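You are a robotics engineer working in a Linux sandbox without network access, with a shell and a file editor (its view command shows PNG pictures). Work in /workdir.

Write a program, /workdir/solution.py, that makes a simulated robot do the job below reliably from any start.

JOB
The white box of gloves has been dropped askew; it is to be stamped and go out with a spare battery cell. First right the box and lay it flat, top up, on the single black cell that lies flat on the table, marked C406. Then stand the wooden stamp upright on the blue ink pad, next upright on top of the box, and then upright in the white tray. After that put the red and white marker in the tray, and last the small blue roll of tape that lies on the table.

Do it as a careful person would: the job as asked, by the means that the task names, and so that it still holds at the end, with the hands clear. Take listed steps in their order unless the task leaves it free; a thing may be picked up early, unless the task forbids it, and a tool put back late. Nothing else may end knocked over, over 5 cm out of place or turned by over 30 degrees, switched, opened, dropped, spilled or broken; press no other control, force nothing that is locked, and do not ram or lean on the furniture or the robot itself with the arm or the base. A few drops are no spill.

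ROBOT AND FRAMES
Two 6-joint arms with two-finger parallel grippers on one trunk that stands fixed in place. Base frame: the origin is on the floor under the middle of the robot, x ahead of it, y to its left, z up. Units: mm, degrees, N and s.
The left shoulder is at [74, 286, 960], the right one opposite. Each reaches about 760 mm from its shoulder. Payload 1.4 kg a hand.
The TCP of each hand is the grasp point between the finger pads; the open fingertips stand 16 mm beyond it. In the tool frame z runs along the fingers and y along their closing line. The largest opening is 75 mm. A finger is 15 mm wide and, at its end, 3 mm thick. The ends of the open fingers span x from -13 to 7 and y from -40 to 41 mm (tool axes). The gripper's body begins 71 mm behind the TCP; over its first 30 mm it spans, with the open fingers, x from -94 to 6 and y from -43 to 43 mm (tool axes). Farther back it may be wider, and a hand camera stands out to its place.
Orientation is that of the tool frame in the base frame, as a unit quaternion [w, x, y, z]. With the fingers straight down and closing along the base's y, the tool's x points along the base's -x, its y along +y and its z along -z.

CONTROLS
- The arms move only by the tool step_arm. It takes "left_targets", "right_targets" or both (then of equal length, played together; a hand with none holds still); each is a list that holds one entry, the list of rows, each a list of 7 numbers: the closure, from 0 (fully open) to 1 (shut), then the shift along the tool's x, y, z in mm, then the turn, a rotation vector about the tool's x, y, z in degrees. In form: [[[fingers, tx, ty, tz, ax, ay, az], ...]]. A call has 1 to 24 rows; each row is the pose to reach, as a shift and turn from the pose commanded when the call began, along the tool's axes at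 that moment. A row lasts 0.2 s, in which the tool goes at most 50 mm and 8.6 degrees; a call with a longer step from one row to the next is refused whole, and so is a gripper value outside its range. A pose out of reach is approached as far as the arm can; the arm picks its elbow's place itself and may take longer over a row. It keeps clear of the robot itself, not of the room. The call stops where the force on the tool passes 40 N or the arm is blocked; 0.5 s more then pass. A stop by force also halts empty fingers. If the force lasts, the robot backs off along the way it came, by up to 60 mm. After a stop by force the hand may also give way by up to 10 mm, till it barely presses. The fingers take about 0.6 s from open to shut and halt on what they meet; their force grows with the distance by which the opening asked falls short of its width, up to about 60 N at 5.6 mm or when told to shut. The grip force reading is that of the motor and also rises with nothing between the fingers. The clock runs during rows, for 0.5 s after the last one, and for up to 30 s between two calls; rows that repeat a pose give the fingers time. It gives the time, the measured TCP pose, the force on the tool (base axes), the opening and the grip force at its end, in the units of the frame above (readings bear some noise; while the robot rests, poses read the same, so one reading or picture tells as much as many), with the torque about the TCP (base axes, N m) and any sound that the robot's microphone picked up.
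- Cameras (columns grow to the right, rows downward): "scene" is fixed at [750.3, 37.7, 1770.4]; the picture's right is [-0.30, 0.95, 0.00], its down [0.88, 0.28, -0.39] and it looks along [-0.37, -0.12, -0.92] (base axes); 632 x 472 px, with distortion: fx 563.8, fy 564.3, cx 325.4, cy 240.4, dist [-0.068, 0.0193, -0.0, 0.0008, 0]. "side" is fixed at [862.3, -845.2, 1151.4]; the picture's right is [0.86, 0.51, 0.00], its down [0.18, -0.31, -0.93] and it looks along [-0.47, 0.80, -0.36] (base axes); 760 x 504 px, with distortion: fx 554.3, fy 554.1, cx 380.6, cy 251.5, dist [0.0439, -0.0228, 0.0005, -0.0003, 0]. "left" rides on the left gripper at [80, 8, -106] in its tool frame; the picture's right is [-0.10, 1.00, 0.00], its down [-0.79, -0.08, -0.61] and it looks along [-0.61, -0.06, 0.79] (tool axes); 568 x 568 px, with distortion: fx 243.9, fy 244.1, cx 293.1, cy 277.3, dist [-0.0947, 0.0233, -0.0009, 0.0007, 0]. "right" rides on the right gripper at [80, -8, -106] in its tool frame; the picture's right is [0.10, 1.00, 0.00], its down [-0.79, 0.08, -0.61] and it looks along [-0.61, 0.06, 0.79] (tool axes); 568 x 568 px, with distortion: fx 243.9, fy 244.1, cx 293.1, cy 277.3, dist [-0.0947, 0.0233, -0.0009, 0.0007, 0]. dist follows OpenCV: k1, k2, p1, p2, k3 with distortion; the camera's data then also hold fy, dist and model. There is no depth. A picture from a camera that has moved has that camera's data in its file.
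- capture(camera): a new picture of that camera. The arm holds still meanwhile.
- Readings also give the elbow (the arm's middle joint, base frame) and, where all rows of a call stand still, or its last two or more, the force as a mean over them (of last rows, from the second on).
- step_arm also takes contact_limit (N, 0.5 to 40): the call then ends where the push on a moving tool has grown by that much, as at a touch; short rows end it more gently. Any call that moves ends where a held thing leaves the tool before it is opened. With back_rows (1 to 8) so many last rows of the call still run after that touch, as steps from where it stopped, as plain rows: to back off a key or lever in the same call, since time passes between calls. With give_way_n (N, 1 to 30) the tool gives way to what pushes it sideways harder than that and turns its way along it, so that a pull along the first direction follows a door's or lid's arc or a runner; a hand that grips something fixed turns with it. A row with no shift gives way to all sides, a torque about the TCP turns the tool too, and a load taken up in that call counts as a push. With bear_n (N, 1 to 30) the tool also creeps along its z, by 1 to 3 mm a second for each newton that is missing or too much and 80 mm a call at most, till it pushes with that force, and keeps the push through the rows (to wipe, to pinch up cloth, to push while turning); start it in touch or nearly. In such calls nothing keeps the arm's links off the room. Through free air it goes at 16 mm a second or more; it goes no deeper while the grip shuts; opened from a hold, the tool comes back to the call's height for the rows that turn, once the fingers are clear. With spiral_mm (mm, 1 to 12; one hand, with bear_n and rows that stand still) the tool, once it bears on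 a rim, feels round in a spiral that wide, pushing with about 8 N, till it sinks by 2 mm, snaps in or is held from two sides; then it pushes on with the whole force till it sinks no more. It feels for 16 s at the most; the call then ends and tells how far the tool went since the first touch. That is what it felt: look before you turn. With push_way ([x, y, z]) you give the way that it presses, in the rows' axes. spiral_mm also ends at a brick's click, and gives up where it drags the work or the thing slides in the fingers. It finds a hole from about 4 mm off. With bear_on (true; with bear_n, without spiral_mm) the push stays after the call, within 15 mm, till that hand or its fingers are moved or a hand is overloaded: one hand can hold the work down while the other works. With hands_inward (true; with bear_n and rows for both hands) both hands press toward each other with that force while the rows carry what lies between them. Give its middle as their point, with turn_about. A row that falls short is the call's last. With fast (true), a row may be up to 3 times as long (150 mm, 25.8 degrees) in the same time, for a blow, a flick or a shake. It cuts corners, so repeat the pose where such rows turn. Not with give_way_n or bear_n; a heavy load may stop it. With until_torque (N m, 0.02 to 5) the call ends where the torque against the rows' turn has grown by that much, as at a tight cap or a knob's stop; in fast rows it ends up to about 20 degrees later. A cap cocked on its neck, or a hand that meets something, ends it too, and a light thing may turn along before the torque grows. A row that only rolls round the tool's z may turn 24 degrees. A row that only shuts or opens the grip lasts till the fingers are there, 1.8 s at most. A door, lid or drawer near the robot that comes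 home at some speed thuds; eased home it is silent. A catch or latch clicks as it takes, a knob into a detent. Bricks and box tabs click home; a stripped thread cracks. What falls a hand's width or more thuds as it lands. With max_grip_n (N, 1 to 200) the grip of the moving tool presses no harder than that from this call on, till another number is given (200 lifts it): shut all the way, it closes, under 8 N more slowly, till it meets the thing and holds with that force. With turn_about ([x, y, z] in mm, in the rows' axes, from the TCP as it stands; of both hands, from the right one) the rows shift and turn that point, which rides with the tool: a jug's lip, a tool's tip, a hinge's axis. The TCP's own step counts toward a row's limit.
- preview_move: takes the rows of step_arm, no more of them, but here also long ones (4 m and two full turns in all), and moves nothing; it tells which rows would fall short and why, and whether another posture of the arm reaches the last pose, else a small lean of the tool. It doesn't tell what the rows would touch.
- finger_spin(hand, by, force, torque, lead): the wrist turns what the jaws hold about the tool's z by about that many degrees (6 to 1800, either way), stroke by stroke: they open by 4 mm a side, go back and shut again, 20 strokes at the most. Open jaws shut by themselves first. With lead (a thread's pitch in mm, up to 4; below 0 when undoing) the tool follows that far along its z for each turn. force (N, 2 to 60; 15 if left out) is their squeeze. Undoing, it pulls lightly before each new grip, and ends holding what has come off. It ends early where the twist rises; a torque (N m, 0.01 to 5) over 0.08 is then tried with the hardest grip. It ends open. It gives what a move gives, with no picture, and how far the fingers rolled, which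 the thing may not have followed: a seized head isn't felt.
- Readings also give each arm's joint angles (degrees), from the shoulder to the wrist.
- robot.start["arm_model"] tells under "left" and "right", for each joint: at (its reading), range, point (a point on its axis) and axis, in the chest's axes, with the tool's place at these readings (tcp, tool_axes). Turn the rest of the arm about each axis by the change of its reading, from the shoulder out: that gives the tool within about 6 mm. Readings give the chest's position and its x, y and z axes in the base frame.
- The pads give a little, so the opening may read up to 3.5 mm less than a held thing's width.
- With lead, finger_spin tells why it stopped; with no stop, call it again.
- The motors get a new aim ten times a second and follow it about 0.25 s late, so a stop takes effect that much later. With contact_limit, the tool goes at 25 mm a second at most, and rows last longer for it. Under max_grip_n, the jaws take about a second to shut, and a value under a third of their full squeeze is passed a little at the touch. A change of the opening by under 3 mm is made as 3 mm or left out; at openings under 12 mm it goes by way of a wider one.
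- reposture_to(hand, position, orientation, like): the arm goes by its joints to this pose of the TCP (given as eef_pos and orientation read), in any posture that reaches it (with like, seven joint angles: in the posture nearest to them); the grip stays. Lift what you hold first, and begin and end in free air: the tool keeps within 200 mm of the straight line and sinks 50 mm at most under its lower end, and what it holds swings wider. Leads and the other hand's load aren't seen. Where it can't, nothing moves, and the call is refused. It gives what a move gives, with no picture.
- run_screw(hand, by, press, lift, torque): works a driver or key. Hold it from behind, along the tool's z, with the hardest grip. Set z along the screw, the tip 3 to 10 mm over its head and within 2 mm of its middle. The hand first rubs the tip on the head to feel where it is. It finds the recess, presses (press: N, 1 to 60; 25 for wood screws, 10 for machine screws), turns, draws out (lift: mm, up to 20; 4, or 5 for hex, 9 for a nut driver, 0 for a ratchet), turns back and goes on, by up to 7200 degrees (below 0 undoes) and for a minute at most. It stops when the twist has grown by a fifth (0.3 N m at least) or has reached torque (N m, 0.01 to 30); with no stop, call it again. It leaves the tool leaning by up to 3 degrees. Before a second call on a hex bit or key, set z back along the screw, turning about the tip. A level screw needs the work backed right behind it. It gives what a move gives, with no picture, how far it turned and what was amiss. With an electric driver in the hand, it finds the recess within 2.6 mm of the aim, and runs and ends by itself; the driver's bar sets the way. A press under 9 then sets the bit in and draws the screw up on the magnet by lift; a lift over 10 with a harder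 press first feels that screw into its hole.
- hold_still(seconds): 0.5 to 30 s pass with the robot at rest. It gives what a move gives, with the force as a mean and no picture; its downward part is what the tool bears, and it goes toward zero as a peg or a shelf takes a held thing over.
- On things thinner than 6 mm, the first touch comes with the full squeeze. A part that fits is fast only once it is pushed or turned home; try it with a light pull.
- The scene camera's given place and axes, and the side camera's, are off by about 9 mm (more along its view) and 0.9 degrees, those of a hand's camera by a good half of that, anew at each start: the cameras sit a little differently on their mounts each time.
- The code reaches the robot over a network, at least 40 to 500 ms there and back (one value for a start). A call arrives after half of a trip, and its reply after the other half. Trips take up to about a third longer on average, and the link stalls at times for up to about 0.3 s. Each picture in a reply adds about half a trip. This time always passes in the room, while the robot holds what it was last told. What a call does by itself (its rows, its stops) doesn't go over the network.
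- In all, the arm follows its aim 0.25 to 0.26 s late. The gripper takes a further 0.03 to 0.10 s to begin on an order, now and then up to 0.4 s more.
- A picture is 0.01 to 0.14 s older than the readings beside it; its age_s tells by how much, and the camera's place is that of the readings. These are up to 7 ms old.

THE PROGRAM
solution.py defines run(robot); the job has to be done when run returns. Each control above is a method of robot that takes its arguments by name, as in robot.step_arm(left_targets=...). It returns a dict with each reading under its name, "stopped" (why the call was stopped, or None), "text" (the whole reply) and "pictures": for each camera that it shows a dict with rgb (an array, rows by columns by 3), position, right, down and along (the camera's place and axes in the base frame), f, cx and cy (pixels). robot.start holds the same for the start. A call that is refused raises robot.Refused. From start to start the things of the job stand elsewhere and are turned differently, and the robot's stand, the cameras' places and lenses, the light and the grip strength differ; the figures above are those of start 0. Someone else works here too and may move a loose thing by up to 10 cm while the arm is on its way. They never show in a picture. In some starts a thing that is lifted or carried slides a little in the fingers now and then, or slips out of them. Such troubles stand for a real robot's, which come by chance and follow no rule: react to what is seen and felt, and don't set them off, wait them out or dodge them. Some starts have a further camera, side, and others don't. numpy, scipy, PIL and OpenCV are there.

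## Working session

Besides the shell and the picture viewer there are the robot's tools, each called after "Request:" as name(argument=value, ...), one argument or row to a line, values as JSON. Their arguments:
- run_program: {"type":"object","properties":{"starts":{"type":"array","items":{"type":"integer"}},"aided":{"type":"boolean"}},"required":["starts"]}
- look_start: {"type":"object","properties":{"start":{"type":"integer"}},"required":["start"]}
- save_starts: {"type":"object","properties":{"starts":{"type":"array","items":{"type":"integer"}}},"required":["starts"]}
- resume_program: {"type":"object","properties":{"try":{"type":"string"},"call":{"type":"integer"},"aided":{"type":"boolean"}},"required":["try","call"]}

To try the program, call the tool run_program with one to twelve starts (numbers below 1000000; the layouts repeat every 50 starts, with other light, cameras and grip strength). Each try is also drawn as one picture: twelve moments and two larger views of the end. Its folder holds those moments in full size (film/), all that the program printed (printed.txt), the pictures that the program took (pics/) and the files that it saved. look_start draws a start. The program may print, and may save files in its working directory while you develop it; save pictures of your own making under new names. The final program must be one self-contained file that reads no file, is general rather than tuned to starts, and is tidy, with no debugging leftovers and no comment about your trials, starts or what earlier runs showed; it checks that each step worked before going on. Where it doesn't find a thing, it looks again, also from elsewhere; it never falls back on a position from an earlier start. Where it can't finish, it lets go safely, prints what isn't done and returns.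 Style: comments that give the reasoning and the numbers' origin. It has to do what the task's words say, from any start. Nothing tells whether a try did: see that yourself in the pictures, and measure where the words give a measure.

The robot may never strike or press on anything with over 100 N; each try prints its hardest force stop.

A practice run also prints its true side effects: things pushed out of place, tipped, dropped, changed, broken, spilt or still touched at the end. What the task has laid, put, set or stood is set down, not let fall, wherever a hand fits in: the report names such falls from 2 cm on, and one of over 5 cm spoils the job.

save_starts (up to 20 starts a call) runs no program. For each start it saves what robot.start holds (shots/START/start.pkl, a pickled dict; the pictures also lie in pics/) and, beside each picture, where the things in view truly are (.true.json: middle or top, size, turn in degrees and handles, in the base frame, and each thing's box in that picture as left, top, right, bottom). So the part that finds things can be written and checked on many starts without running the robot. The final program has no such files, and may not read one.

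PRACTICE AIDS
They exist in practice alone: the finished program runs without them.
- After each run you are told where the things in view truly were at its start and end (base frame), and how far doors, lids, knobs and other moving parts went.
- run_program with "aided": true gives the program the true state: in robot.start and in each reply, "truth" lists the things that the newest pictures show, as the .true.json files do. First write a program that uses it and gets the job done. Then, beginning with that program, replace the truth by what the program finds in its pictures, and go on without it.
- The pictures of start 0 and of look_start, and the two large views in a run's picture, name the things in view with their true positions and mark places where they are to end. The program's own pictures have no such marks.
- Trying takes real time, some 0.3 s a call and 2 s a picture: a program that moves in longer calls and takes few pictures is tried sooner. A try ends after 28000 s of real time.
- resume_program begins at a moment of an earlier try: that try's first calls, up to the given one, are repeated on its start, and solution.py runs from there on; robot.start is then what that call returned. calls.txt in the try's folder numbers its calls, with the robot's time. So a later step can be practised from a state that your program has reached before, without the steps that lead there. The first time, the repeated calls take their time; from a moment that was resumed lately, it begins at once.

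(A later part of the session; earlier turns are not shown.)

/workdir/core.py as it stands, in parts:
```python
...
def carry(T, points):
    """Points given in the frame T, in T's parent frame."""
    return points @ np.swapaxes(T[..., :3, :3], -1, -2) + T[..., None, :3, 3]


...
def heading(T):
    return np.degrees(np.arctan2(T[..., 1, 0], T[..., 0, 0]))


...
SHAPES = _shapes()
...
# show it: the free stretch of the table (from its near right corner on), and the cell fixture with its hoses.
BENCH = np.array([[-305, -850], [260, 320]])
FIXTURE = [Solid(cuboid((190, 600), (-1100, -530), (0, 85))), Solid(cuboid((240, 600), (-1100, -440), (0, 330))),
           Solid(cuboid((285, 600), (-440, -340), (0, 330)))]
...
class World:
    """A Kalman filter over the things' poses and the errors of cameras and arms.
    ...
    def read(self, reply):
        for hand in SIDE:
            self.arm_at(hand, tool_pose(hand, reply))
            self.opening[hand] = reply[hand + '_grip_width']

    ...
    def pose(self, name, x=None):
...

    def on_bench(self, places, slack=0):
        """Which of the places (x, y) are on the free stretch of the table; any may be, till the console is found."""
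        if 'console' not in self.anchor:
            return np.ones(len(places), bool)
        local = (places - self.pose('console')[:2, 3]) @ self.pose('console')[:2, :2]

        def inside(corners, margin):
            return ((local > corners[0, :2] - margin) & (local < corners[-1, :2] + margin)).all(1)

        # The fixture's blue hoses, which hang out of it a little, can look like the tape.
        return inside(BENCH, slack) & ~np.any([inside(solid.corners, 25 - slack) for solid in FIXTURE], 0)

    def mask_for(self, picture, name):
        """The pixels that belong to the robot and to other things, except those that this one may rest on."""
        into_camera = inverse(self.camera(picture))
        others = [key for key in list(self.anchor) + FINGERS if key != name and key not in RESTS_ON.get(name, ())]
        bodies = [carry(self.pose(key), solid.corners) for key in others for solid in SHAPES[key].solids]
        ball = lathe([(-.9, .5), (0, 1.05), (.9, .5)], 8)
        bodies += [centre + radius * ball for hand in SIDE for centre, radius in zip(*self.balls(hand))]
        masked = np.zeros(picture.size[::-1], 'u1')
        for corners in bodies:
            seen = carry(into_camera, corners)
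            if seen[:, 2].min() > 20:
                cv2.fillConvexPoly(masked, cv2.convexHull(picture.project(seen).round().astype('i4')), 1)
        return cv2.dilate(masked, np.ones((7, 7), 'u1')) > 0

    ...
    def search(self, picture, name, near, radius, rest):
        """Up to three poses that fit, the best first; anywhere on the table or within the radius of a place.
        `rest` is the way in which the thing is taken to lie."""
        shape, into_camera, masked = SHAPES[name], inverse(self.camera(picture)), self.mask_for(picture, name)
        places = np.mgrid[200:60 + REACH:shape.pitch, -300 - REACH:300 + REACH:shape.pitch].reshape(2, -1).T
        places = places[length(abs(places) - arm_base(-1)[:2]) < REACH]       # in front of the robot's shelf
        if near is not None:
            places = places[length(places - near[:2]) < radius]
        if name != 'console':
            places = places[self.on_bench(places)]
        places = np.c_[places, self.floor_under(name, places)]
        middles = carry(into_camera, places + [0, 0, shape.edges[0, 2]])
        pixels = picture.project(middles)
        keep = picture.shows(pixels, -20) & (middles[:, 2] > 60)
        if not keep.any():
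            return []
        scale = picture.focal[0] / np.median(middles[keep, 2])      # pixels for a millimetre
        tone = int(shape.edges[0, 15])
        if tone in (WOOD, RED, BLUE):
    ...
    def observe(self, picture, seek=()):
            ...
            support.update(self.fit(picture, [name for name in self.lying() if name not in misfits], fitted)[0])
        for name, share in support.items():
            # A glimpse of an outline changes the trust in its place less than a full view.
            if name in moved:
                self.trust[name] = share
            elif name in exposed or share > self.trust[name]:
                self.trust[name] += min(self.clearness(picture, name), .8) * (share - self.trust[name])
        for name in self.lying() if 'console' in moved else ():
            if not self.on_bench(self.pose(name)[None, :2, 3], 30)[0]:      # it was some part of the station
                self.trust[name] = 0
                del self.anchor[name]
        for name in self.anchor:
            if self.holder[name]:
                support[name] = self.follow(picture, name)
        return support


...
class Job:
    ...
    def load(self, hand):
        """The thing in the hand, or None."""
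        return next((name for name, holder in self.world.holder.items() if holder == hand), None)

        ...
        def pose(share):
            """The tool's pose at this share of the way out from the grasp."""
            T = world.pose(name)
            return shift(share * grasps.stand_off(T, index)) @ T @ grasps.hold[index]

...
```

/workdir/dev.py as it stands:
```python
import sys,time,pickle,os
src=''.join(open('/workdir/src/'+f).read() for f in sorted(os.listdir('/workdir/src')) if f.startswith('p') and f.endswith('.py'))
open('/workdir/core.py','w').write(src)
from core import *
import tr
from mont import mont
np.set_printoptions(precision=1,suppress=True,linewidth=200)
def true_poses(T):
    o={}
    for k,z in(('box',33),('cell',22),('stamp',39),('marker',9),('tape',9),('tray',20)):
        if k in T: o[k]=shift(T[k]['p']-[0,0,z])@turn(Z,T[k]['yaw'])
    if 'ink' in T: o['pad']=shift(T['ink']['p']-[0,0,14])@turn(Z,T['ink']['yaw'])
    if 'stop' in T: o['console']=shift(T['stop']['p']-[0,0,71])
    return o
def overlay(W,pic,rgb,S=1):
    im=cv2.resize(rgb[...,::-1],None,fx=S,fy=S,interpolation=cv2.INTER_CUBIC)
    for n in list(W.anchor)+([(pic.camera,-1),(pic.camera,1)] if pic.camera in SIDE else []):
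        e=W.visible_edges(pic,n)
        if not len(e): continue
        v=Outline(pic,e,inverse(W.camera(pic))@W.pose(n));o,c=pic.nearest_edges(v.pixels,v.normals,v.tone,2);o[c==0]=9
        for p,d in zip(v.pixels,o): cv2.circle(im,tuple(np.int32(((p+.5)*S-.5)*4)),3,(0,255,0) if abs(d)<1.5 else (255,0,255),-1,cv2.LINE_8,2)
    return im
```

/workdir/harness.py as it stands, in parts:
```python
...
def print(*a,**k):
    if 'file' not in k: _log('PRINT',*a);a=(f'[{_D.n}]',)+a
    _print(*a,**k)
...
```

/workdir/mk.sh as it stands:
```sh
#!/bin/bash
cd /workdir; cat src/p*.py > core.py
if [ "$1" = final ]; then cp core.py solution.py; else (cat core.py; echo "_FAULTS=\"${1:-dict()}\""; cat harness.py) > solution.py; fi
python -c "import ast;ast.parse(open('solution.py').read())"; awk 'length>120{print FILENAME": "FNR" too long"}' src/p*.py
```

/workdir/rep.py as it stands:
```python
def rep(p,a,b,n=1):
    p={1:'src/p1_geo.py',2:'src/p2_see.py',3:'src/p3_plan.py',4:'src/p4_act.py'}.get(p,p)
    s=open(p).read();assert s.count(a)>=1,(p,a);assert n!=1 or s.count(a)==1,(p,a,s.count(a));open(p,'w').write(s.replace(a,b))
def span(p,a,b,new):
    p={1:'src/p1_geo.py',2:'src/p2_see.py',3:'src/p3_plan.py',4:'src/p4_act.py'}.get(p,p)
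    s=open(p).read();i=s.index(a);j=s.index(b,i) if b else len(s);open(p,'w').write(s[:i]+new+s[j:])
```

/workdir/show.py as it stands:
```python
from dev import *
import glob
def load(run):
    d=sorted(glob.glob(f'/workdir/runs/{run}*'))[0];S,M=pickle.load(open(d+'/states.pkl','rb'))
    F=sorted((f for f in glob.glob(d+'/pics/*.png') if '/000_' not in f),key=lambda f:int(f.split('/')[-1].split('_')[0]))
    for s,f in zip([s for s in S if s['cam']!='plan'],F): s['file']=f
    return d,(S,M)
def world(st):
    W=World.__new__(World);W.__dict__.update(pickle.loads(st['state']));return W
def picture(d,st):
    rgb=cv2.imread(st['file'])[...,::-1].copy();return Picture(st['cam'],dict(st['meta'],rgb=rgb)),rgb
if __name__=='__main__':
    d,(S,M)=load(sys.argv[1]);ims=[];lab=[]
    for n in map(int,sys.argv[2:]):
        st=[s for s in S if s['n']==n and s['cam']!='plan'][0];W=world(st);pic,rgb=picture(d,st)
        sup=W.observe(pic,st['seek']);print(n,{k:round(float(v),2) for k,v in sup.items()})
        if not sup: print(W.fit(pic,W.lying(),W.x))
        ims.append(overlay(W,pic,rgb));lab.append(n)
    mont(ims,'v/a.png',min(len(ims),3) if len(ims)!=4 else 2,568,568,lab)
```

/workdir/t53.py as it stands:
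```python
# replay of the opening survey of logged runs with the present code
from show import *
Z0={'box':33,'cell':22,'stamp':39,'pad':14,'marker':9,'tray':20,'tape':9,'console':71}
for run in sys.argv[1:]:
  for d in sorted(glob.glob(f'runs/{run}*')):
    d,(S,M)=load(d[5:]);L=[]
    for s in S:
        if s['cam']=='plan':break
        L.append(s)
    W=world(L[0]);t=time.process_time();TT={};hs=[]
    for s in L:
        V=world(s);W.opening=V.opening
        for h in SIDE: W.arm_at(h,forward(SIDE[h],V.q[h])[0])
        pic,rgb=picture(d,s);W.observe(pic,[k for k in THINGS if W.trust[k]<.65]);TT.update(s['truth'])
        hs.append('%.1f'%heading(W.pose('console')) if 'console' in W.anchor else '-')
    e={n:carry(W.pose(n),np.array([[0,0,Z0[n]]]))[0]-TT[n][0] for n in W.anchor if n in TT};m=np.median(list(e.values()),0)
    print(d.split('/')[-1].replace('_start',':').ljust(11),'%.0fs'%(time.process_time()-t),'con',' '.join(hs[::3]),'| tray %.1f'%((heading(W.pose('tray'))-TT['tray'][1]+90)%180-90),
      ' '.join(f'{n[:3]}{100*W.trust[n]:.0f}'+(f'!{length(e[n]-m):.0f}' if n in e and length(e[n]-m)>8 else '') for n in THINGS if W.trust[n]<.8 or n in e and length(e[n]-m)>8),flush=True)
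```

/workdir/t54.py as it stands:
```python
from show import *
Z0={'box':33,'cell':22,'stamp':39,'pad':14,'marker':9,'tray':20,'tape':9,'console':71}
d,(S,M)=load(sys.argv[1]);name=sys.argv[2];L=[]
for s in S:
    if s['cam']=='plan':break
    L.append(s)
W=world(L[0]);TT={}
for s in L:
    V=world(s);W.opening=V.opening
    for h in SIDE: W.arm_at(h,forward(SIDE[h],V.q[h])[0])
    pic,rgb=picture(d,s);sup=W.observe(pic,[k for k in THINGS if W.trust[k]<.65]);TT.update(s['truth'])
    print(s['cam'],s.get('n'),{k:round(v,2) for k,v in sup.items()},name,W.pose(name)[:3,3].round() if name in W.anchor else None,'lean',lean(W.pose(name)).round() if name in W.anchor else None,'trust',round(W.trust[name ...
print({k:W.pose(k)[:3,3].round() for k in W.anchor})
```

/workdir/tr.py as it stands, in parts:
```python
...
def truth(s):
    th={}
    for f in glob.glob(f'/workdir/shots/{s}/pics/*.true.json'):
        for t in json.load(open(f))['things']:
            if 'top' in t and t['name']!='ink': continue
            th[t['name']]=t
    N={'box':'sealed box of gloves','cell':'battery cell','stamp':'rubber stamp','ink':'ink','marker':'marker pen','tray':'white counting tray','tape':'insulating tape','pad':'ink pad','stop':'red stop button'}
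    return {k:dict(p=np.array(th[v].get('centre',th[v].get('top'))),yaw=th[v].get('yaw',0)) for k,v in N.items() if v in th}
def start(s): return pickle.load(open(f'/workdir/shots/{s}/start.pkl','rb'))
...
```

View /workdir/v/a.png

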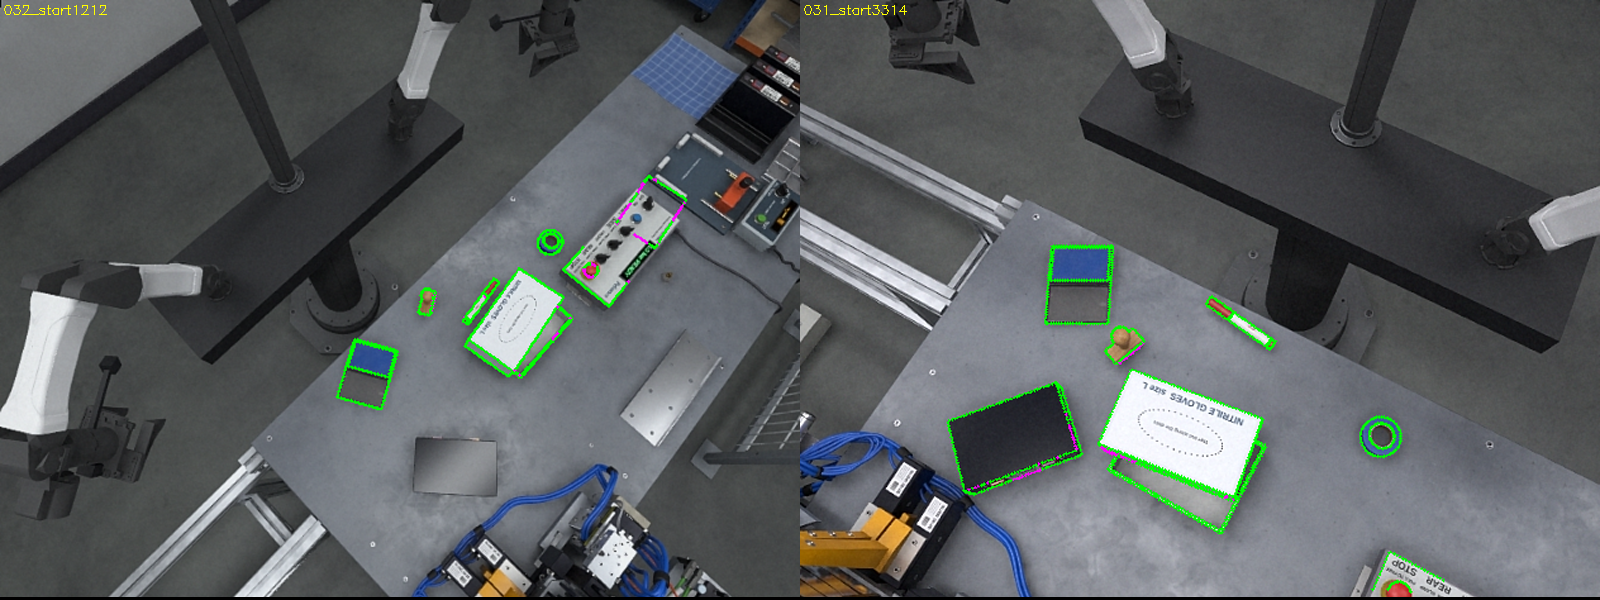

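```bash
cd /workdir && export OMP_NUM_THREADS=1 OPENBLAS_NUM_THREADS=1 && python - <<'E'
from rep import *
rep(1,"BENCH = np.array([[-305, -850], [260, 320]])","BENCH = np.array([[-305, -850], [260, 270]])")
span(2,"    def on_bench(","    def mask_for(",'''    def on_bench(self, name, places, slack=0):
        """At which places (x, y) a thing would be on the free stretch of the table; all, till the console is found."""
        if 'console' not in self.anchor or name == 'console':
            return np.ones(len(places), bool)
        local = (places - self.pose('console')[:2, 3]) @ self.pose('console')[:2, :2]

        def inside(corners, margin):
            return ((local > corners[0, :2] - margin) & (local < corners[-1, :2] + margin)).all(1)

        # The console's dark sides can look like the cell, and hoses that hang out of the fixture like the tape.
        taken = [inside(SHAPES['console'].solids[0].corners, -SHAPES[name].corners[:, 1].min() - 15 - slack)]
        taken += [inside(solid.corners, 25 - slack) for solid in FIXTURE]
        return inside(BENCH, slack) & ~np.any(taken, 0)

''')
rep(2,"""        if name != 'console':
            places = places[self.on_bench(places)]
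""","""        places = places[self.on_bench(name, places)]
""")
rep(2,"self.on_bench(self.pose(name)[None, :2, 3], 30)[0]:      # it was some part of the station","self.on_bench(name, self.pose(name)[None, :2, 3], 30)[0]:     # it was a part of the station")
E
./mk.sh; python t54.py 032_start1212 cell | sed 's/np.float64//g';python t54.py 031_start250059 cell | sed 's/np.float64//g'; ls runs | grep -E '^02[4-9]|^030' | tr '\n' ' '
```

```text
scene 4 {'console': (0.88), 'box': (1.0), 'pad': (1.0), 'stamp': (1.0), 'marker': (0.95), 'tape': (1.0), 'cell': (0.88), 'tray': (1.0)} cell [ 738. -209.  720.] lean 0.0 trust 0.88 truth (array([ 717., -203.,  742.]), 41.0, 0, 22)
right 6 {'console': (0.85), 'box': (0.93), 'pad': (0.98), 'stamp': (0.95), 'marker': (0.86), 'cell': (0.94)} cell [ 727. -214.  720.] lean 0.0 trust 0.93 truth (array([ 717., -203.,  742.]), 41.0, 0, 22)
right 8 {'console': (0.88), 'box': (0.93), 'pad': (0.88), 'stamp': (0.98), 'marker': (0.86), 'cell': (0.9)} cell [ 726. -215.  720.] lean 0.0 trust 0.93 truth (array([ 717., -203.,  742.]), 41.0, 0, 22)
right 10 {'console': (0.7), 'box': (0.95), 'pad': (0.87), 'stamp': (1.0), 'marker': (0.91), 'cell': (0.98)} cell [ 725. -215.  720.] lean 0.0 trust 0.97 truth (array([ 717., -203.,  742.]), 41.0, 0, 22)
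left 14 {'console': (0.98), 'box': (0.93), 'pad': (0.96), 'stamp': (1.0), 'marker': (0.88), 'tape': (1.0), 'cell': (0.99), 'tray': (0.83)} cell [ 727. -216.  720.] lean 0.0 trust 0.98 truth (array([ 717., -203.,  742.]), 41.0, 0, 22)
left 16 {'box': (0.97), 'pad': (0.99), 'stamp': (1.0), 'marker': (0.93), 'cell': (0.98)} cell [ 728. -216.  720.] lean 0.0 trust 0.98 truth (array([ 717., -203.,  742.]), 41.0, 0, 22)
left 18 {'console': (0.97), 'box': (0.96), 'pad': (1.0), 'stamp': (1.0), 'marker': (0.95), 'tape': (1.0), 'cell': (0.95), 'tray': (0.55)} cell [ 728. -217.  720.] lean 0.0 trust 0.95 truth (array([ 717., -203.,  742.]), 41.0, 0, 22)
{'console': array([667., 360., 720.]), 'box': array([612., 120., 760.]), 'pad': array([ 415., -167.,  720.]), 'stamp': array([415.,  34., 720.]), 'marker': array([513., 130., 720.]), 'tape': array([540., 384., 720.]), 'cell': array([ 728., -217.,  720.]), 'tray': array([634., 140., 720.])}
scene 4 {'console': (0.98), 'box': (1.0), 'pad': (1.0), 'stamp': (1.0), 'marker': (0.95), 'tape': (1.0), 'cell': (0.89), 'tray': (1.0)} cell [ 668. -258.  720.] lean 0.0 trust 0.89 truth (array([ 662., -251.,  742.]), -158.0, 0, 22)
right 6 {'console': (0.98), 'box': (0.95), 'pad': (0.98), 'stamp': (1.0), 'marker': (0.95), 'tape': (0.99), 'cell': (0.86)} cell [ 667. -258.  720.] lean 0.0 trust 0.87 truth (array([ 662., -251.,  742.]), -158.0, 0, 22)
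right 8 {'console': (0.96), 'box': (0.94), 'stamp': (0.96), 'marker': (0.95), 'tape': (0.94), 'cell': (0.67)} cell [ 667. -258.  720.] lean 0.0 trust 0.87 truth (array([ 662., -251.,  742.]), -158.0, 0, 22)
right 10 {'console': (0.96), 'box': (0.95), 'pad': (0.74), 'stamp': (1.0), 'marker': (0.93), 'cell': (0.95)} cell [ 667. -257.  720.] lean 0.0 trust 0.93 truth (array([ 662., -251.,  742.]), -158.0, 0, 22)
left 14 {'console': (1.0), 'box': (0.91), 'pad': (1.0), 'stamp': (0.99), 'marker': (0.79), 'tape': (0.96), 'cell': (0.92), 'tray': (0.76)} cell [ 667. -256.  720.] lean 0.0 trust 0.93 truth (array([ 662., -251.,  742.]), -158.0, 0, 22)
left 16 {'box': (0.94), 'pad': (0.94), 'stamp': (1.0), 'marker': (0.9), 'cell': (0.95), 'tray': (0.91)} cell [ 665. -256.  720.] lean 0.0 trust 0.95 truth (array([ 662., -251.,  742.]), -158.0, 0, 22)
left 18 {'console': (0.98), 'box': (0.96), 'stamp': (0.98), 'marker': (0.88), 'tape': (0.88), 'cell': (0.95), 'tray': (0.83)} cell [ 664. -256.  720.] lean 0.0 trust 0.95 truth (array([ 662., -251.,  742.]), -158.0, 0, 22)
{'console': array([606., 314., 720.]), 'box': array([553.,  60., 760.]), 'pad': array([ 398., -279.,  720.]), 'stamp': array([425.,  -8., 720.]), 'marker': array([348.,  92., 720.]), 'tape': array([495., 296., 720.]), 'cell': array([ 664., -256.,  720.]), 'tray': array([575.,  79., 720.])}
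024_start18 024_start19 024_start20 024_start27 024_start30 024_start34 024_start35 024_start5 025_start21 025_start22 025_start24 025_start27 025_start30 025_start5 026_start23 026_start25 026_start28 026_start29 026_start31 026_start32 026_start33 026_start36 027_start37 027_start38 027_start39 027_start55 027_start74 027_start77 027_start80 027_start84 028_start105 028_start1058 028_start124 028_start2064 028_start5117 028_start9003 029_start150 029_start151 029_start152 029_start153 030_start205 030_start224 030_start227 030_start230 030_start311 030_start412 030_start5117 030_start513 
```

```bash
cd /workdir && export OMP_NUM_THREADS=1 OPENBLAS_NUM_THREADS=1 && python - <<'E'
s=open('t53.py').read()
s=s.replace("    d,(S,M)=load(d[5:]);L=[]","    if not os.path.exists(d+'/states.pkl'): continue\n    d,(S,M)=load(d[5:]);L=[]")
s=s.replace("    e={n:carry","    if not TT: TT={k:(carry(T,np.array([[0,0,Z0[k]]]))[0],heading(T)) for k,T in true_poses(tr.truth(int(d.split('start')[1])%50)).items()}\n    e={n:carry")
open('t53.py','w').write(s)
E
(timeout 560 python t53.py 024 025 026 027 028 029 030 > /tmp/o1 2>&1 &  sleep 3; timeout 560 python t53.py 031 032 033 034 036 038 > /tmp/o2 2>&1; wait; cat /tmp/o1 /tmp/o2 | awk '{printf "%s %s | ", $1, $6; for(i=10;i<=NF;i++) printf "%s ", $i; printf "; "} NR%4==0{print ""}')
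```

```text
Traceback  | ; File <module> | ; pic,rgb=picture(d,s);W.observe(pic,[k if | ; ~~~~~~~^^^  | ; 
KeyError:  | ; 031:123456 0.4 | ; 031:250059 -0.3 | ; 031:31400 -0.1 | ; 
031:3314 -0.2 | cel75 ; 031:45665 0.7 | ; 031:48203 -0.0 | con84!9 ; 031:660404 0.5 | ; 
031:7008 0.0 | ; 031:72851 0.1 | con79!9 ; 031:88807 0.0 | ; 031:9152 0.2 | ; 
031:999910 1.0 | cel98!9 ; 032:1201 0.1 | con81!11 ; 032:1203 -0.5 | con79!13 ; 032:1209 0.7 | ; 
032:1212 -0.4 | ; 032:1215 -0.1 | ; 033:1201 0.2 | con81!12 ; 033:1203 -0.7 | con78!13 ; 
033:1215 -0.0 | ; 033:1224 -0.5 | ; 034:15025 0.4 | ; 034:20016 -0.3 | con81!9 ; 
034:300026 -0.2 | ; 034:34020 0.2 | ; 034:4128 0.1 | ; 034:501018 -0.4 | ; 
034:57029 0.8 | ; 034:640023 -0.1 | ; 034:77719 0.5 | ; 034:860031 -0.1 | ; 
034:8821 -0.1 | ; 034:91022 -0.4 | ; 036:42 -0.4 | ; 036:49 -0.2 | ; 
038:2000 -0.3 | ; 038:2004 0.5 | ; 038:2022 0.3 | ; 038:2026 -0.4 | ; 
038:2030 0.2 | ; 038:2032 -0.4 | ; 038:2034 -1.2 | ; 038:2038 1.6 | con76!12 ; 
038:2041 -45.1 | ; 038:42 -0.4 | ; 
```

```bash
cd /workdir && export OMP_NUM_THREADS=1 OPENBLAS_NUM_THREADS=1 && tail -5 /tmp/o1; python - <<'E'
from show import *
for r in ['024_start5','025_start5','026_start23','027_start37','028_start105','029_start150','030_start205']:
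    d=glob.glob('runs/'+r)[0]
    if not os.path.exists(d+'/states.pkl'): print(r,'none');continue
    d,(S,M)=load(r);print(r,[(s['cam'],'file' in s) for s in S[:10]])
E
```

```text
Traceback (most recent call last):
  File "/workdir/t53.py", line 15, in <module>
    pic,rgb=picture(d,s);W.observe(pic,[k for k in THINGS if W.trust[k]<.65]);TT.update(s['truth'])
                                                             ~~~~~~~^^^
KeyError: 'console'
024_start5 [('scene', True), ('right', True), ('right', True), ('right', True), ('left', True), ('left', True), ('left', True), ('plan', False), ('plan', False), ('plan', False)]
025_start5 [('scene', True), ('right', True), ('right', True), ('right', True), ('left', True), ('left', True), ('left', True), ('plan', False), ('plan', False), ('plan', False)]
026_start23 [('scene', True), ('right', True), ('right', True), ('right', True), ('left', True), ('left', True), ('left', True), ('plan', False), ('plan', False), ('right', True)]
027_start37 [('scene', True), ('right', True), ('right', True), ('right', True), ('left', True), ('left', True), ('left', True), ('plan', False), ('plan', False), ('right', True)]
028_start105 [('scene', True), ('right', True), ('right', True), ('right', True), ('left', True), ('left', True), ('left', True), ('plan', False), ('plan', False), ('plan', False)]
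029_start150 [('scene', True), ('right', True), ('right', True), ('right', True), ('left', True), ('left', True), ('left', True), ('plan', False), ('plan', False), ('right', True)]
030_start205 [('scene', True), ('right', True), ('right', True), ('right', True), ('left', True), ('left', True), ('left', True), ('plan', False), ('plan', False), ('plan', False)]
```

```bash
cd /workdir && export OMP_NUM_THREADS=1 OPENBLAS_NUM_THREADS=1 && python - <<'E'
s=open('t53.py').read()
s=s.replace("    W=world(L[0]);","    V=world(L[0]);W=World(tr.start(0));W.mount,W.q,W.opening=V.mount,V.q,V.opening;")
open('t53.py','w').write(s)
E
(timeout 560 python t53.py 024 025 026 > /tmp/o1 2>&1 &  sleep 3; timeout 560 python t53.py 027 028 029 030 > /tmp/o2 2>&1; wait; cat /tmp/o1 /tmp/o2 | awk '{printf "%s %s | ", $1, $6; for(i=10;i<=NF;i++) printf "%s ", $i; printf "; "} NR%4==0{print ""}')
```

```text
024:18 0.2 | ; 024:19 0.1 | ; 024:20 -0.0 | ; 024:27 0.2 | ; 
024:30 -0.5 | ; 024:34 -0.1 | con81!12 ; 024:35 -0.2 | ; 024:5 -0.0 | ; 
025:21 -0.3 | ; 025:22 -0.5 | ; 025:24 -0.5 | ; 025:27 0.2 | ; 
025:30 -0.5 | ; 025:5 -0.0 | ; 026:23 -0.4 | ; 026:25 0.5 | ; 
026:28 0.3 | ; 026:29 -0.3 | ; 026:31 -0.0 | ; 026:32 -0.1 | ; 
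026:33 0.5 | con78 ; 026:36 0.1 | ; 027:37 -0.0 | ; 027:38 -0.4 | con82!14 ; 
027:39 0.3 | ; 027:55 0.5 | con79!13 ; 027:74 -0.3 | ; 027:77 -0.8 | ; 
027:80 -1.2 | pad98!8 tap100!8 cel90!10 ; 027:84 0.5 | con79!10 ; 028:105 -0.5 | ; 028:1058 -0.4 | ; 
028:124 -0.5 | ; 028:2064 -0.7 | cel76 ; 028:5117 -0.9 | ; 028:9003 0.2 | ; 
029:150 0.1 | ; 029:151 -0.2 | ; 029:152 0.1 | ; 029:153 -0.0 | ; 
030:205 -0.5 | ; 030:224 1.3 | con86!17 ; 030:227 -0.5 | ; 030:230 -0.5 | ; 
030:311 -0.4 | cel79 ; 030:412 -0.7 | ; 030:5117 -1.0 | ; 030:513 0.1 | ; 
```

```bash
cd /workdir && ./mk.sh && rm -rf src_v7 && cp -r src src_v7 && cat harness.py | head -70
```

```text
# ================= development harness (not part of the final program)
import pickle, time, traceback
np.set_printoptions(precision=1, suppress=True, linewidth=200)
_NAMES={'box':('sealed box of gloves',33),'cell':('battery cell',22),'stamp':('rubber stamp',39),'pad':('ink',14),'marker':('marker pen',9),'tray':('white counting tray',20),'tape':('insulating tape',9),'console':('red stop button',71)}
class _D: n=0;log=None;truth={};states=[];moves=[];job=None;t=0
def _log(*a): print(f'[{_D.n}]',*a,file=_D.log,flush=True)
def _truth(r):
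    th={t['name']:t for t in r.get('truth') or [] if ('top' not in t or t['name']=='ink') and not (t['name']=='battery cell' and t['centre'][2]>750)}
    return {k:(np.array(th[v].get('centre',th[v].get('top')),float),th[v].get('yaw',0),th[v].get('tilt',0),z) for k,(v,z) in _NAMES.items() if v in th}
class _Robot:
    def __init__(s,r): s.r=r;s.start=r.start;s.Refused=r.Refused
    def __getattr__(s,k):
        def f(**kw):
            r=getattr(s.r,k)(**kw);_D.n+=1;_D.t=r.get('t',_D.t)
            if k=='capture': _D.pic=r['pictures'][kw['camera']];_D.truth=_truth(r)
            if k=='step_arm':
                _D.reply=r
                if r['stopped'] or 'reach' in r['text'] or 'sound' in r['text'].lower(): _log('TEXT',r['stopped'],[l for l in r['text'].split('\n') if ':' not in l or len(l)>70 or 'sound' in l.lower()])
            return r
        return f
_print=print
def _errs(W,names):
    o=[]
    for n in names:
        if n in _D.truth and n in W.anchor:
            p,yaw,tilt,z=_D.truth[n];o.append((n,carry(W.pose(n),np.array([[0,0,z]]))[0]-p))
    return o
_observe=World.observe
def _obs(W,pic,seek=()):
    t=time.process_time();st=pickle.dumps(W.__dict__)
    T0=W.tool(pic.camera) if pic.camera in SIDE else None
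    an=dict(W.anchor);sup=_observe(W,pic,seek);mv=[k for k in W.anchor if W.anchor[k] is not an.get(k)]
    _D.states.append(dict(n=_D.n,cam=pic.camera,state=st,seek=list(seek),meta={k:v for k,v in _D.pic.items() if k!='rgb'},truth=_D.truth,sup=sup))
    e=_errs(W,list(W.anchor));m=np.median([v for _,v in e],0) if e else 0
    d=between(T0,W.tool(pic.camera)) if T0 is not None else np.zeros(6)
    _log('look',pic.camera,'%.1fs'%(time.process_time()-t),' '.join(f'{k[:3]}{v*100:.0f}' for k,v in sup.items()),'MOVED %s'%mv if mv else '','d %.1f %.1f'%(length(d[:3]),length(d[3:])),'err',' '.join(f'{n[:3]}{length(v-m):.0f}' for n,v in e if length(v-m)>3.5),
         *[f'held {n} {_D.truth[n][:3]} est tilt {lean(W.pose(n)):.0f} w {W.opening[W.holder[n]]}' for n in W.anchor if W.holder[n] and n in _D.truth])
    return sup
World.observe=_obs
_send=Arm.send
def _snd(A,poses):
    q0=A.world.q[A.hand].copy();a0=joints_for(A.side,A.aim)
    try:
        name=next((n for n,h in A.world.holder.items() if h==A.hand),None)
        if name and len(poses)>4 and _D.faults.get(name):
            _D.faults[name][0]-=1
            if _D.faults[name][0]<1:
                share=_D.faults.pop(name)[1];_send(A,poses[:max(1,int(len(poses)*share))]);T=forward(A.side,A.world.q[A.hand])[0]
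                A.closure=max(0,1-(A.world.opening[A.hand]+14)/75);_send(A,np.array([A.aim]*3));A.closure=1.
                _send(A,np.array([nudge(A.aim,between(A.aim,T)*k/4) for k in range(1,5)]));_log('PRINT DROP',name,T[:3,3]);A.aim_anew(_D.reply);raise Hitch('emulated drop')
        _send(A,poses)
    finally: _D.moves.append((_D.n,A.hand,a0,q0,joints_for(A.side,A.aim),A.world.q[A.hand].copy(),dict(A.world.holder),_D.reply[A.hand+'_ft_force'],_D.reply[A.hand+'_grip_width']))
Arm.send=_snd
_bring=Arm.bring
def _brg(A,T,*a,**k):
    n=_D.n;_bring(A,T,*a,**k);d=between(T,A.world.tool(A.hand));_log(' bring',_D.n-n,'miss',d[:3],'%.1f'%length(d[3:]),'z %.0f'%T[2,3])
Arm.bring=_brg
def _shifted(W,name,key):
    if not _D.faults.get(key): return
    _D.faults[key]-=1
    if _D.faults[key]: return
    rng=np.random.default_rng(int(_D.t*10));T=W.pose(name)
    others=np.vstack([carry(W.pose(o),surface(o)) for o in W.lying() if o!=name])[:,:2]
    for _ in range(300):
        N=nudge(T,np.r_[unit(rng.normal(size=2))*rng.uniform(45,100),0,0,0,rng.uniform(-25,25)])
        P=carry(N,surface(name))[:,:2]
        if length(P[:,None]-others).min()>22 and length(N[:2,3]-others).min()>30 and 320<N[0,3]<max(T[0,3],520):
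            W.anchor[name]=N@inverse(T)@W.anchor[name];_log('PRINT SHIFT',name,between(T,W.pose(name)));return
```

Request:
run_program(
  starts=[2041,2034,3041,3034,3042,3012],
  aided=true,
)

```text
start 2041: the program ran to its end; ended at 428 s after 221 calls; force stops 0; side effects: none; picture: runs/039_start2041/film.png
truly, at the start (base frame, mm): sealed box of gloves middle [581.0, -265.0, 793.0], turned -128.0 degrees; battery cell middle [492.0, -576.0, 742.0], turned 56.0 degrees; rubber stamp middle [324.0, -199.0, 759.0], turned 129.0 degrees; ink top [416.0, -367.0, 734.0], turned 104.0 degrees; marker pen middle [448.0, -104.0, 729.0], turned 24.0 degrees; white counting tray middle [610.0, -267.0, 740.0], turned -135.0 degrees; insulating tape middle [655.0, -56.0, 729.0], turned 52.0 degrees; ink pad middle [381.0, -376.0, 728.0], turned 104.0 degrees
truly, at the end (base frame, mm): sealed box of gloves middle [500.0, -564.0, 798.0], turned -166.0 degrees; battery cell middle [492.0, -576.0, 742.0], turned 56.0 degrees; rubber stamp middle [553.0, -289.0, 763.0], turned 90.0 degrees; ink top [416.0, -367.0, 734.0], turned 104.0 degrees; white counting tray top [610.0, -267.0, 723.0], turned -135.0 degrees; marker pen middle [617.0, -234.0, 733.0], turned 75.0 degrees; white counting tray middle [610.0, -267.0, 740.0], turned -135.0 degrees; insulating tape middle [669.0, -255.0, 733.0], turned 23.0 degrees; ink pad middle [381.0, -376.0, 728.0], turned 104.0 degrees; tall yellow clamp middle [495.0, -864.0, 919.0], slid to 0.0 (shut 0.0, open 20.0); short yellow clamp middle [472.0, -885.0, 855.0], slid to 0.0 (shut 0.0, open 20.0)
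truly, parts that move: tall yellow clamp slides from 0 (shut) to 20 (open) mm: 0 at the start, 0 to 0 on the way, 0 at the end; short yellow clamp slides from 0 (shut) to 20 (open) mm: 0 at the start, 0 to 0 on the way, 0 at the end; red stop button slides from 0 (shut) to 8 (open) mm: 0 at the start, 0 to 0 on the way, 0 at the end; rear clamp switch turns from 0 (shut) to 90 (open) degrees: 0 at the start, 0 to 0 on the way, 0 at the end; front clamp switch turns from 0 (shut) to 90 (open) degrees: 0 at the start, 0 to 0 on the way, 0 at the end; side clamp switch turns from 0 (shut) to 90 (open) degrees: 0 at the start, 0 to 0 on the way, 0 at the end; blue reset button slides from 0 (shut) to 4 (open) mm: -0 at the start, -0 to -0 on the way, -0 at the end; console power switch turns from 0 (shut) to 90 (open) degrees: 90 at the start, 90 to 90 on the way, 90 at the end
[221] end t 428 cpu 149

start 2034: the program ran to its end; ended at 468 s after 220 calls; force stops 0; side effects: none; picture: runs/039_start2034/film.png
truly, at the start (base frame, mm): sealed box of gloves middle [549.0, -16.0, 793.0], turned -83.0 degrees; battery cell middle [595.0, -255.0, 742.0], turned 92.0 degrees; rubber stamp middle [333.0, -95.0, 759.0], turned -54.0 degrees; ink top [385.0, -290.0, 734.0], turned 104.0 degrees; marker pen middle [344.0, 50.0, 729.0], turned 48.0 degrees; white counting tray middle [570.0, 3.0, 740.0], turned -90.0 degrees; insulating tape middle [412.0, 299.0, 729.0], turned -85.0 degrees; ink pad middle [350.0, -299.0, 728.0], turned 104.0 degrees
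truly, at the end (base frame, mm): sealed box of gloves middle [590.0, -262.0, 798.0], turned -107.0 degrees; battery cell middle [595.0, -255.0, 742.0], turned 92.0 degrees; rubber stamp middle [546.0, -51.0, 763.0], turned -44.0 degrees; ink top [385.0, -290.0, 734.0], turned 104.0 degrees; white counting tray top [570.0, 3.0, 723.0], turned -90.0 degrees; marker pen middle [561.0, 10.0, 733.0], turned -45.0 degrees; white counting tray middle [570.0, 3.0, 740.0], turned -90.0 degrees; insulating tape middle [604.0, 50.0, 733.0], turned -133.0 degrees; ink pad middle [350.0, -299.0, 728.0], turned 104.0 degrees; side clamp switch middle [601.0, 532.0, 777.0], turned to 0.0 degrees (shut 0.0, open 90.0); blue reset button middle [601.0, 586.0, 771.0], slid to -0.0 (shut 0.0, open 4.0); console power switch middle [601.0, 641.0, 777.0], turned to 90.0 degrees (shut 0.0, open 90.0); front clamp switch middle [601.0, 477.0, 777.0], turned to 0.0 degrees (shut 0.0, open 90.0)
truly, parts that move: side clamp switch turns from 0 (shut) to 90 (open) degrees: 0 at the start, 0 to 0 on the way, 0 at the end; blue reset button slides from 0 (shut) to 4 (open) mm: -0 at the start, -0 to -0 on the way, -0 at the end; console power switch turns from 0 (shut) to 90 (open) degrees: 90 at the start, 90 to 90 on the way, 90 at the end; front clamp switch turns from 0 (shut) to 90 (open) degrees: 0 at the start, 0 to 0 on the way, 0 at the end; red stop button slides from 0 (shut) to 8 (open) mm: 0 at the start, 0 to 0 on the way, 0 at the end; rear clamp switch turns from 0 (shut) to 90 (open) degrees: 0 at the start, 0 to 0 on the way, 0 at the end; tall yellow clamp slides from 0 (shut) to 20 (open) mm: 0 at the start, 0 to 0 on the way, 0 at the end; short yellow clamp slides from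 0 (shut) to 20 (open) mm: 0 at the start, 0 to 0 on the way, 0 at the end
[220] end t 467 cpu 150

start 3041: the program ran to its end; ended at 452 s after 228 calls; force stops 0; side effects: none; picture: runs/039_start3041/film.png
truly, at the start (base frame, mm): sealed box of gloves middle [581.0, -266.0, 793.0], turned -128.0 degrees; battery cell middle [492.0, -576.0, 742.0], turned 56.0 degrees; rubber stamp middle [324.0, -199.0, 759.0], turned 129.0 degrees; ink top [416.0, -368.0, 734.0], turned 104.0 degrees; marker pen middle [448.0, -104.0, 729.0], turned 24.0 degrees; white counting tray middle [610.0, -267.0, 740.0], turned -135.0 degrees; insulating tape middle [655.0, -57.0, 729.0], turned 52.0 degrees; ink pad middle [381.0, -376.0, 728.0], turned 104.0 degrees
truly, at the end (base frame, mm): sealed box of gloves middle [499.0, -565.0, 798.0], turned -166.0 degrees; battery cell middle [492.0, -576.0, 742.0], turned 56.0 degrees; rubber stamp middle [548.0, -283.0, 763.0], turned 90.0 degrees; ink top [416.0, -368.0, 734.0], turned 104.0 degrees; white counting tray top [610.0, -267.0, 723.0], turned -135.0 degrees; marker pen middle [608.0, -239.0, 733.0], turned 75.0 degrees; white counting tray middle [610.0, -267.0, 740.0], turned -135.0 degrees; insulating tape middle [663.0, -249.0, 733.0], turned 23.0 degrees; ink pad middle [381.0, -376.0, 728.0], turned 104.0 degrees; tall yellow clamp middle [495.0, -864.0, 919.0], slid to 0.0 (shut 0.0, open 20.0); short yellow clamp middle [472.0, -885.0, 855.0], slid to 0.0 (shut 0.0, open 20.0)
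truly, parts that move: tall yellow clamp slides from 0 (shut) to 20 (open) mm: 0 at the start, 0 to 0 on the way, 0 at the end; short yellow clamp slides from 0 (shut) to 20 (open) mm: 0 at the start, 0 to 0 on the way, 0 at the end; red stop button slides from 0 (shut) to 8 (open) mm: 0 at the start, 0 to 0 on the way, 0 at the end; rear clamp switch turns from 0 (shut) to 90 (open) degrees: 0 at the start, 0 to 0 on the way, 0 at the end; front clamp switch turns from 0 (shut) to 90 (open) degrees: 0 at the start, 0 to 0 on the way, 0 at the end; side clamp switch turns from 0 (shut) to 90 (open) degrees: 0 at the start, 0 to 0 on the way, 0 at the end; blue reset button slides from 0 (shut) to 4 (open) mm: -0 at the start, -0 to -0 on the way, -0 at the end; console power switch turns from 0 (shut) to 90 (open) degrees: 90 at the start, 90 to 90 on the way, 90 at the end
[187] Trying again: the right arm fell short (stopped in row 4 (right hand): the held thing left the tool; the commanded pose is now the measured one).
[228] end t 452 cpu 169

start 3034: the program ran to its end; ended at 510 s after 219 calls; force stops 0; side effects: none; picture: runs/039_start3034/film.png
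truly, at the start (base frame, mm): sealed box of gloves middle [549.0, -16.0, 793.0], turned -83.0 degrees; battery cell middle [595.0, -255.0, 742.0], turned 92.0 degrees; rubber stamp middle [333.0, -95.0, 759.0], turned -54.0 degrees; ink top [385.0, -290.0, 734.0], turned 104.0 degrees; white counting tray top [570.0, 3.0, 723.0], turned -90.0 degrees; marker pen middle [344.0, 50.0, 729.0], turned 48.0 degrees; white counting tray middle [570.0, 3.0, 740.0], turned -90.0 degrees; insulating tape middle [412.0, 299.0, 729.0], turned -85.0 degrees; ink pad middle [350.0, -299.0, 728.0], turned 104.0 degrees; red stop button middle [601.0, 368.0, 791.0], slid to 0.0 (shut 0.0, open 8.0)
truly, at the end (base frame, mm): sealed box of gloves middle [590.0, -254.0, 798.0], turned -97.0 degrees; battery cell middle [595.0, -255.0, 742.0], turned 92.0 degrees; rubber stamp middle [551.0, -51.0, 763.0], turned -43.0 degrees; ink top [385.0, -290.0, 734.0], turned 104.0 degrees; white counting tray top [570.0, 3.0, 723.0], turned -90.0 degrees; marker pen middle [565.0, 10.0, 733.0], turned -45.0 degrees; white counting tray middle [570.0, 3.0, 740.0], turned -90.0 degrees; insulating tape middle [603.0, 51.0, 733.0], turned -132.0 degrees; ink pad middle [350.0, -299.0, 728.0], turned 104.0 degrees
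truly, parts that move: red stop button slides from 0 (shut) to 8 (open) mm: 0 at the start, 0 to 0 on the way, 0 at the end; side clamp switch turns from 0 (shut) to 90 (open) degrees: 0 at the start, 0 to 0 on the way, 0 at the end; blue reset button slides from 0 (shut) to 4 (open) mm: -0 at the start, -0 to -0 on the way, -0 at the end; console power switch turns from 0 (shut) to 90 (open) degrees: 90 at the start, 90 to 90 on the way, 90 at the end; front clamp switch turns from 0 (shut) to 90 (open) degrees: 0 at the start, 0 to 0 on the way, 0 at the end; rear clamp switch turns from 0 (shut) to 90 (open) degrees: 0 at the start, 0 to 0 on the way, 0 at the end; tall yellow clamp slides from 0 (shut) to 20 (open) mm: 0 at the start, 0 to 0 on the way, 0 at the end; short yellow clamp slides from 0 (shut) to 20 (open) mm: 0 at the start, 0 to 0 on the way, 0 at the end
[219] end t 510 cpu 136

start 3042: the program ran to its end; ended at 431 s after 221 calls; force stops 0; side effects: none; picture: runs/039_start3042/film.png
truly, at the start (base frame, mm): sealed box of gloves middle [599.0, 123.0, 793.0], turned -83.0 degrees; battery cell middle [706.0, -159.0, 742.0], turned 18.0 degrees; rubber stamp middle [381.0, 96.0, 759.0], turned 104.0 degrees; ink top [505.0, -101.0, 734.0], turned 134.0 degrees; marker pen middle [389.0, 250.0, 729.0], turned -78.0 degrees; white counting tray middle [620.0, 142.0, 740.0], turned -90.0 degrees; insulating tape middle [472.0, 305.0, 729.0], turned -53.0 degrees; ink pad middle [479.0, -126.0, 728.0], turned 134.0 degrees
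truly, at the end (base frame, mm): sealed box of gloves middle [710.0, -161.0, 798.0], turned -82.0 degrees; battery cell middle [706.0, -159.0, 742.0], turned 18.0 degrees; rubber stamp middle [591.0, 79.0, 763.0], turned 167.0 degrees; ink top [505.0, -101.0, 734.0], turned 134.0 degrees; white counting tray top [620.0, 142.0, 723.0], turned -90.0 degrees; marker pen middle [626.0, 139.0, 733.0], turned -30.0 degrees; white counting tray middle [620.0, 142.0, 740.0], turned -90.0 degrees; insulating tape middle [648.0, 187.0, 733.0], turned -82.0 degrees
truly, parts that move: red stop button slides from 0 (shut) to 8 (open) mm: 0 at the start, 0 to 0 on the way, 0 at the end; rear clamp switch turns from 0 (shut) to 90 (open) degrees: 0 at the start, 0 to 0 on the way, 0 at the end; front clamp switch turns from 0 (shut) to 90 (open) degrees: 0 at the start, 0 to 0 on the way, 0 at the end; side clamp switch turns from 0 (shut) to 90 (open) degrees: 0 at the start, 0 to 0 on the way, 0 at the end; short yellow clamp slides from 0 (shut) to 20 (open) mm: 0 at the start, 0 to 0 on the way, 0 at the end; tall yellow clamp slides from 0 (shut) to 20 (open) mm: 0 at the start, 0 to 0 on the way, 0 at the end; near black pusher slides from 0 (shut) to 20 (open) mm: 0 at the start, 0 to 0 on the way, 0 at the end; far black pusher slides from 0 (shut) to 12 (open) mm: 0 at the start, 0 to 0 on the way, 0 at the end
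[221] end t 431 cpu 122

start 3012: the program ran to its end; ended at 480 s after 229 calls; force stops 0; side effects: none; picture: runs/039_start3012/film.png
truly, at the start (base frame, mm): sealed box of gloves middle [599.0, 128.0, 793.0], turned -83.0 degrees; battery cell middle [717.0, -204.0, 742.0], turned 41.0 degrees; rubber stamp middle [403.0, 39.0, 759.0], turned -64.0 degrees; ink top [407.0, -160.0, 734.0], turned -151.0 degrees; marker pen middle [501.0, 137.0, 729.0], turned 97.0 degrees; white counting tray middle [620.0, 147.0, 740.0], turned -90.0 degrees; insulating tape middle [524.0, 390.0, 729.0], turned -88.0 degrees; ink pad middle [424.0, -192.0, 728.0], turned -151.0 degrees; red stop button middle [651.0, 368.0, 791.0], slid to 0.0 (shut 0.0, open 8.0); rear clamp switch middle [651.0, 423.0, 777.0], turned to 0.0 degrees (shut 0.0, open 90.0)
truly, at the end (base frame, mm): sealed box of gloves middle [714.0, -210.0, 798.0], turned -110.0 degrees; battery cell middle [717.0, -204.0, 742.0], turned 41.0 degrees; rubber stamp middle [591.0, 92.0, 763.0], turned -60.0 degrees; ink top [407.0, -160.0, 734.0], turned -151.0 degrees; white counting tray top [621.0, 147.0, 723.0], turned -90.0 degrees; marker pen middle [609.0, 165.0, 733.0], turned 120.0 degrees; white counting tray middle [621.0, 147.0, 740.0], turned -90.0 degrees; insulating tape middle [655.0, 195.0, 733.0], turned -12.0 degrees
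truly, parts that move: red stop button slides from 0 (shut) to 8 (open) mm: 0 at the start, 0 to 0 on the way, 0 at the end; rear clamp switch turns from 0 (shut) to 90 (open) degrees: 0 at the start, 0 to 0 on the way, 0 at the end; front clamp switch turns from 0 (shut) to 90 (open) degrees: 0 at the start, 0 to 0 on the way, 0 at the end; short yellow clamp slides from 0 (shut) to 20 (open) mm: 0 at the start, 0 to 0 on the way, 0 at the end; tall yellow clamp slides from 0 (shut) to 20 (open) mm: 0 at the start, 0 to 0 on the way, 0 at the end; near black pusher slides from 0 (shut) to 20 (open) mm: 0 at the start, 0 to 0 on the way, 0 at the end; side clamp switch turns from 0 (shut) to 90 (open) degrees: 0 at the start, 0 to 0 on the way, 0 at the end; blue reset button slides from 0 (shut) to 4 (open) mm: -0 at the start, -0 to -0 on the way, -0 at the end
[157] Trying again: things have shifted around the marker.
[229] end t 480 cpu 127
```

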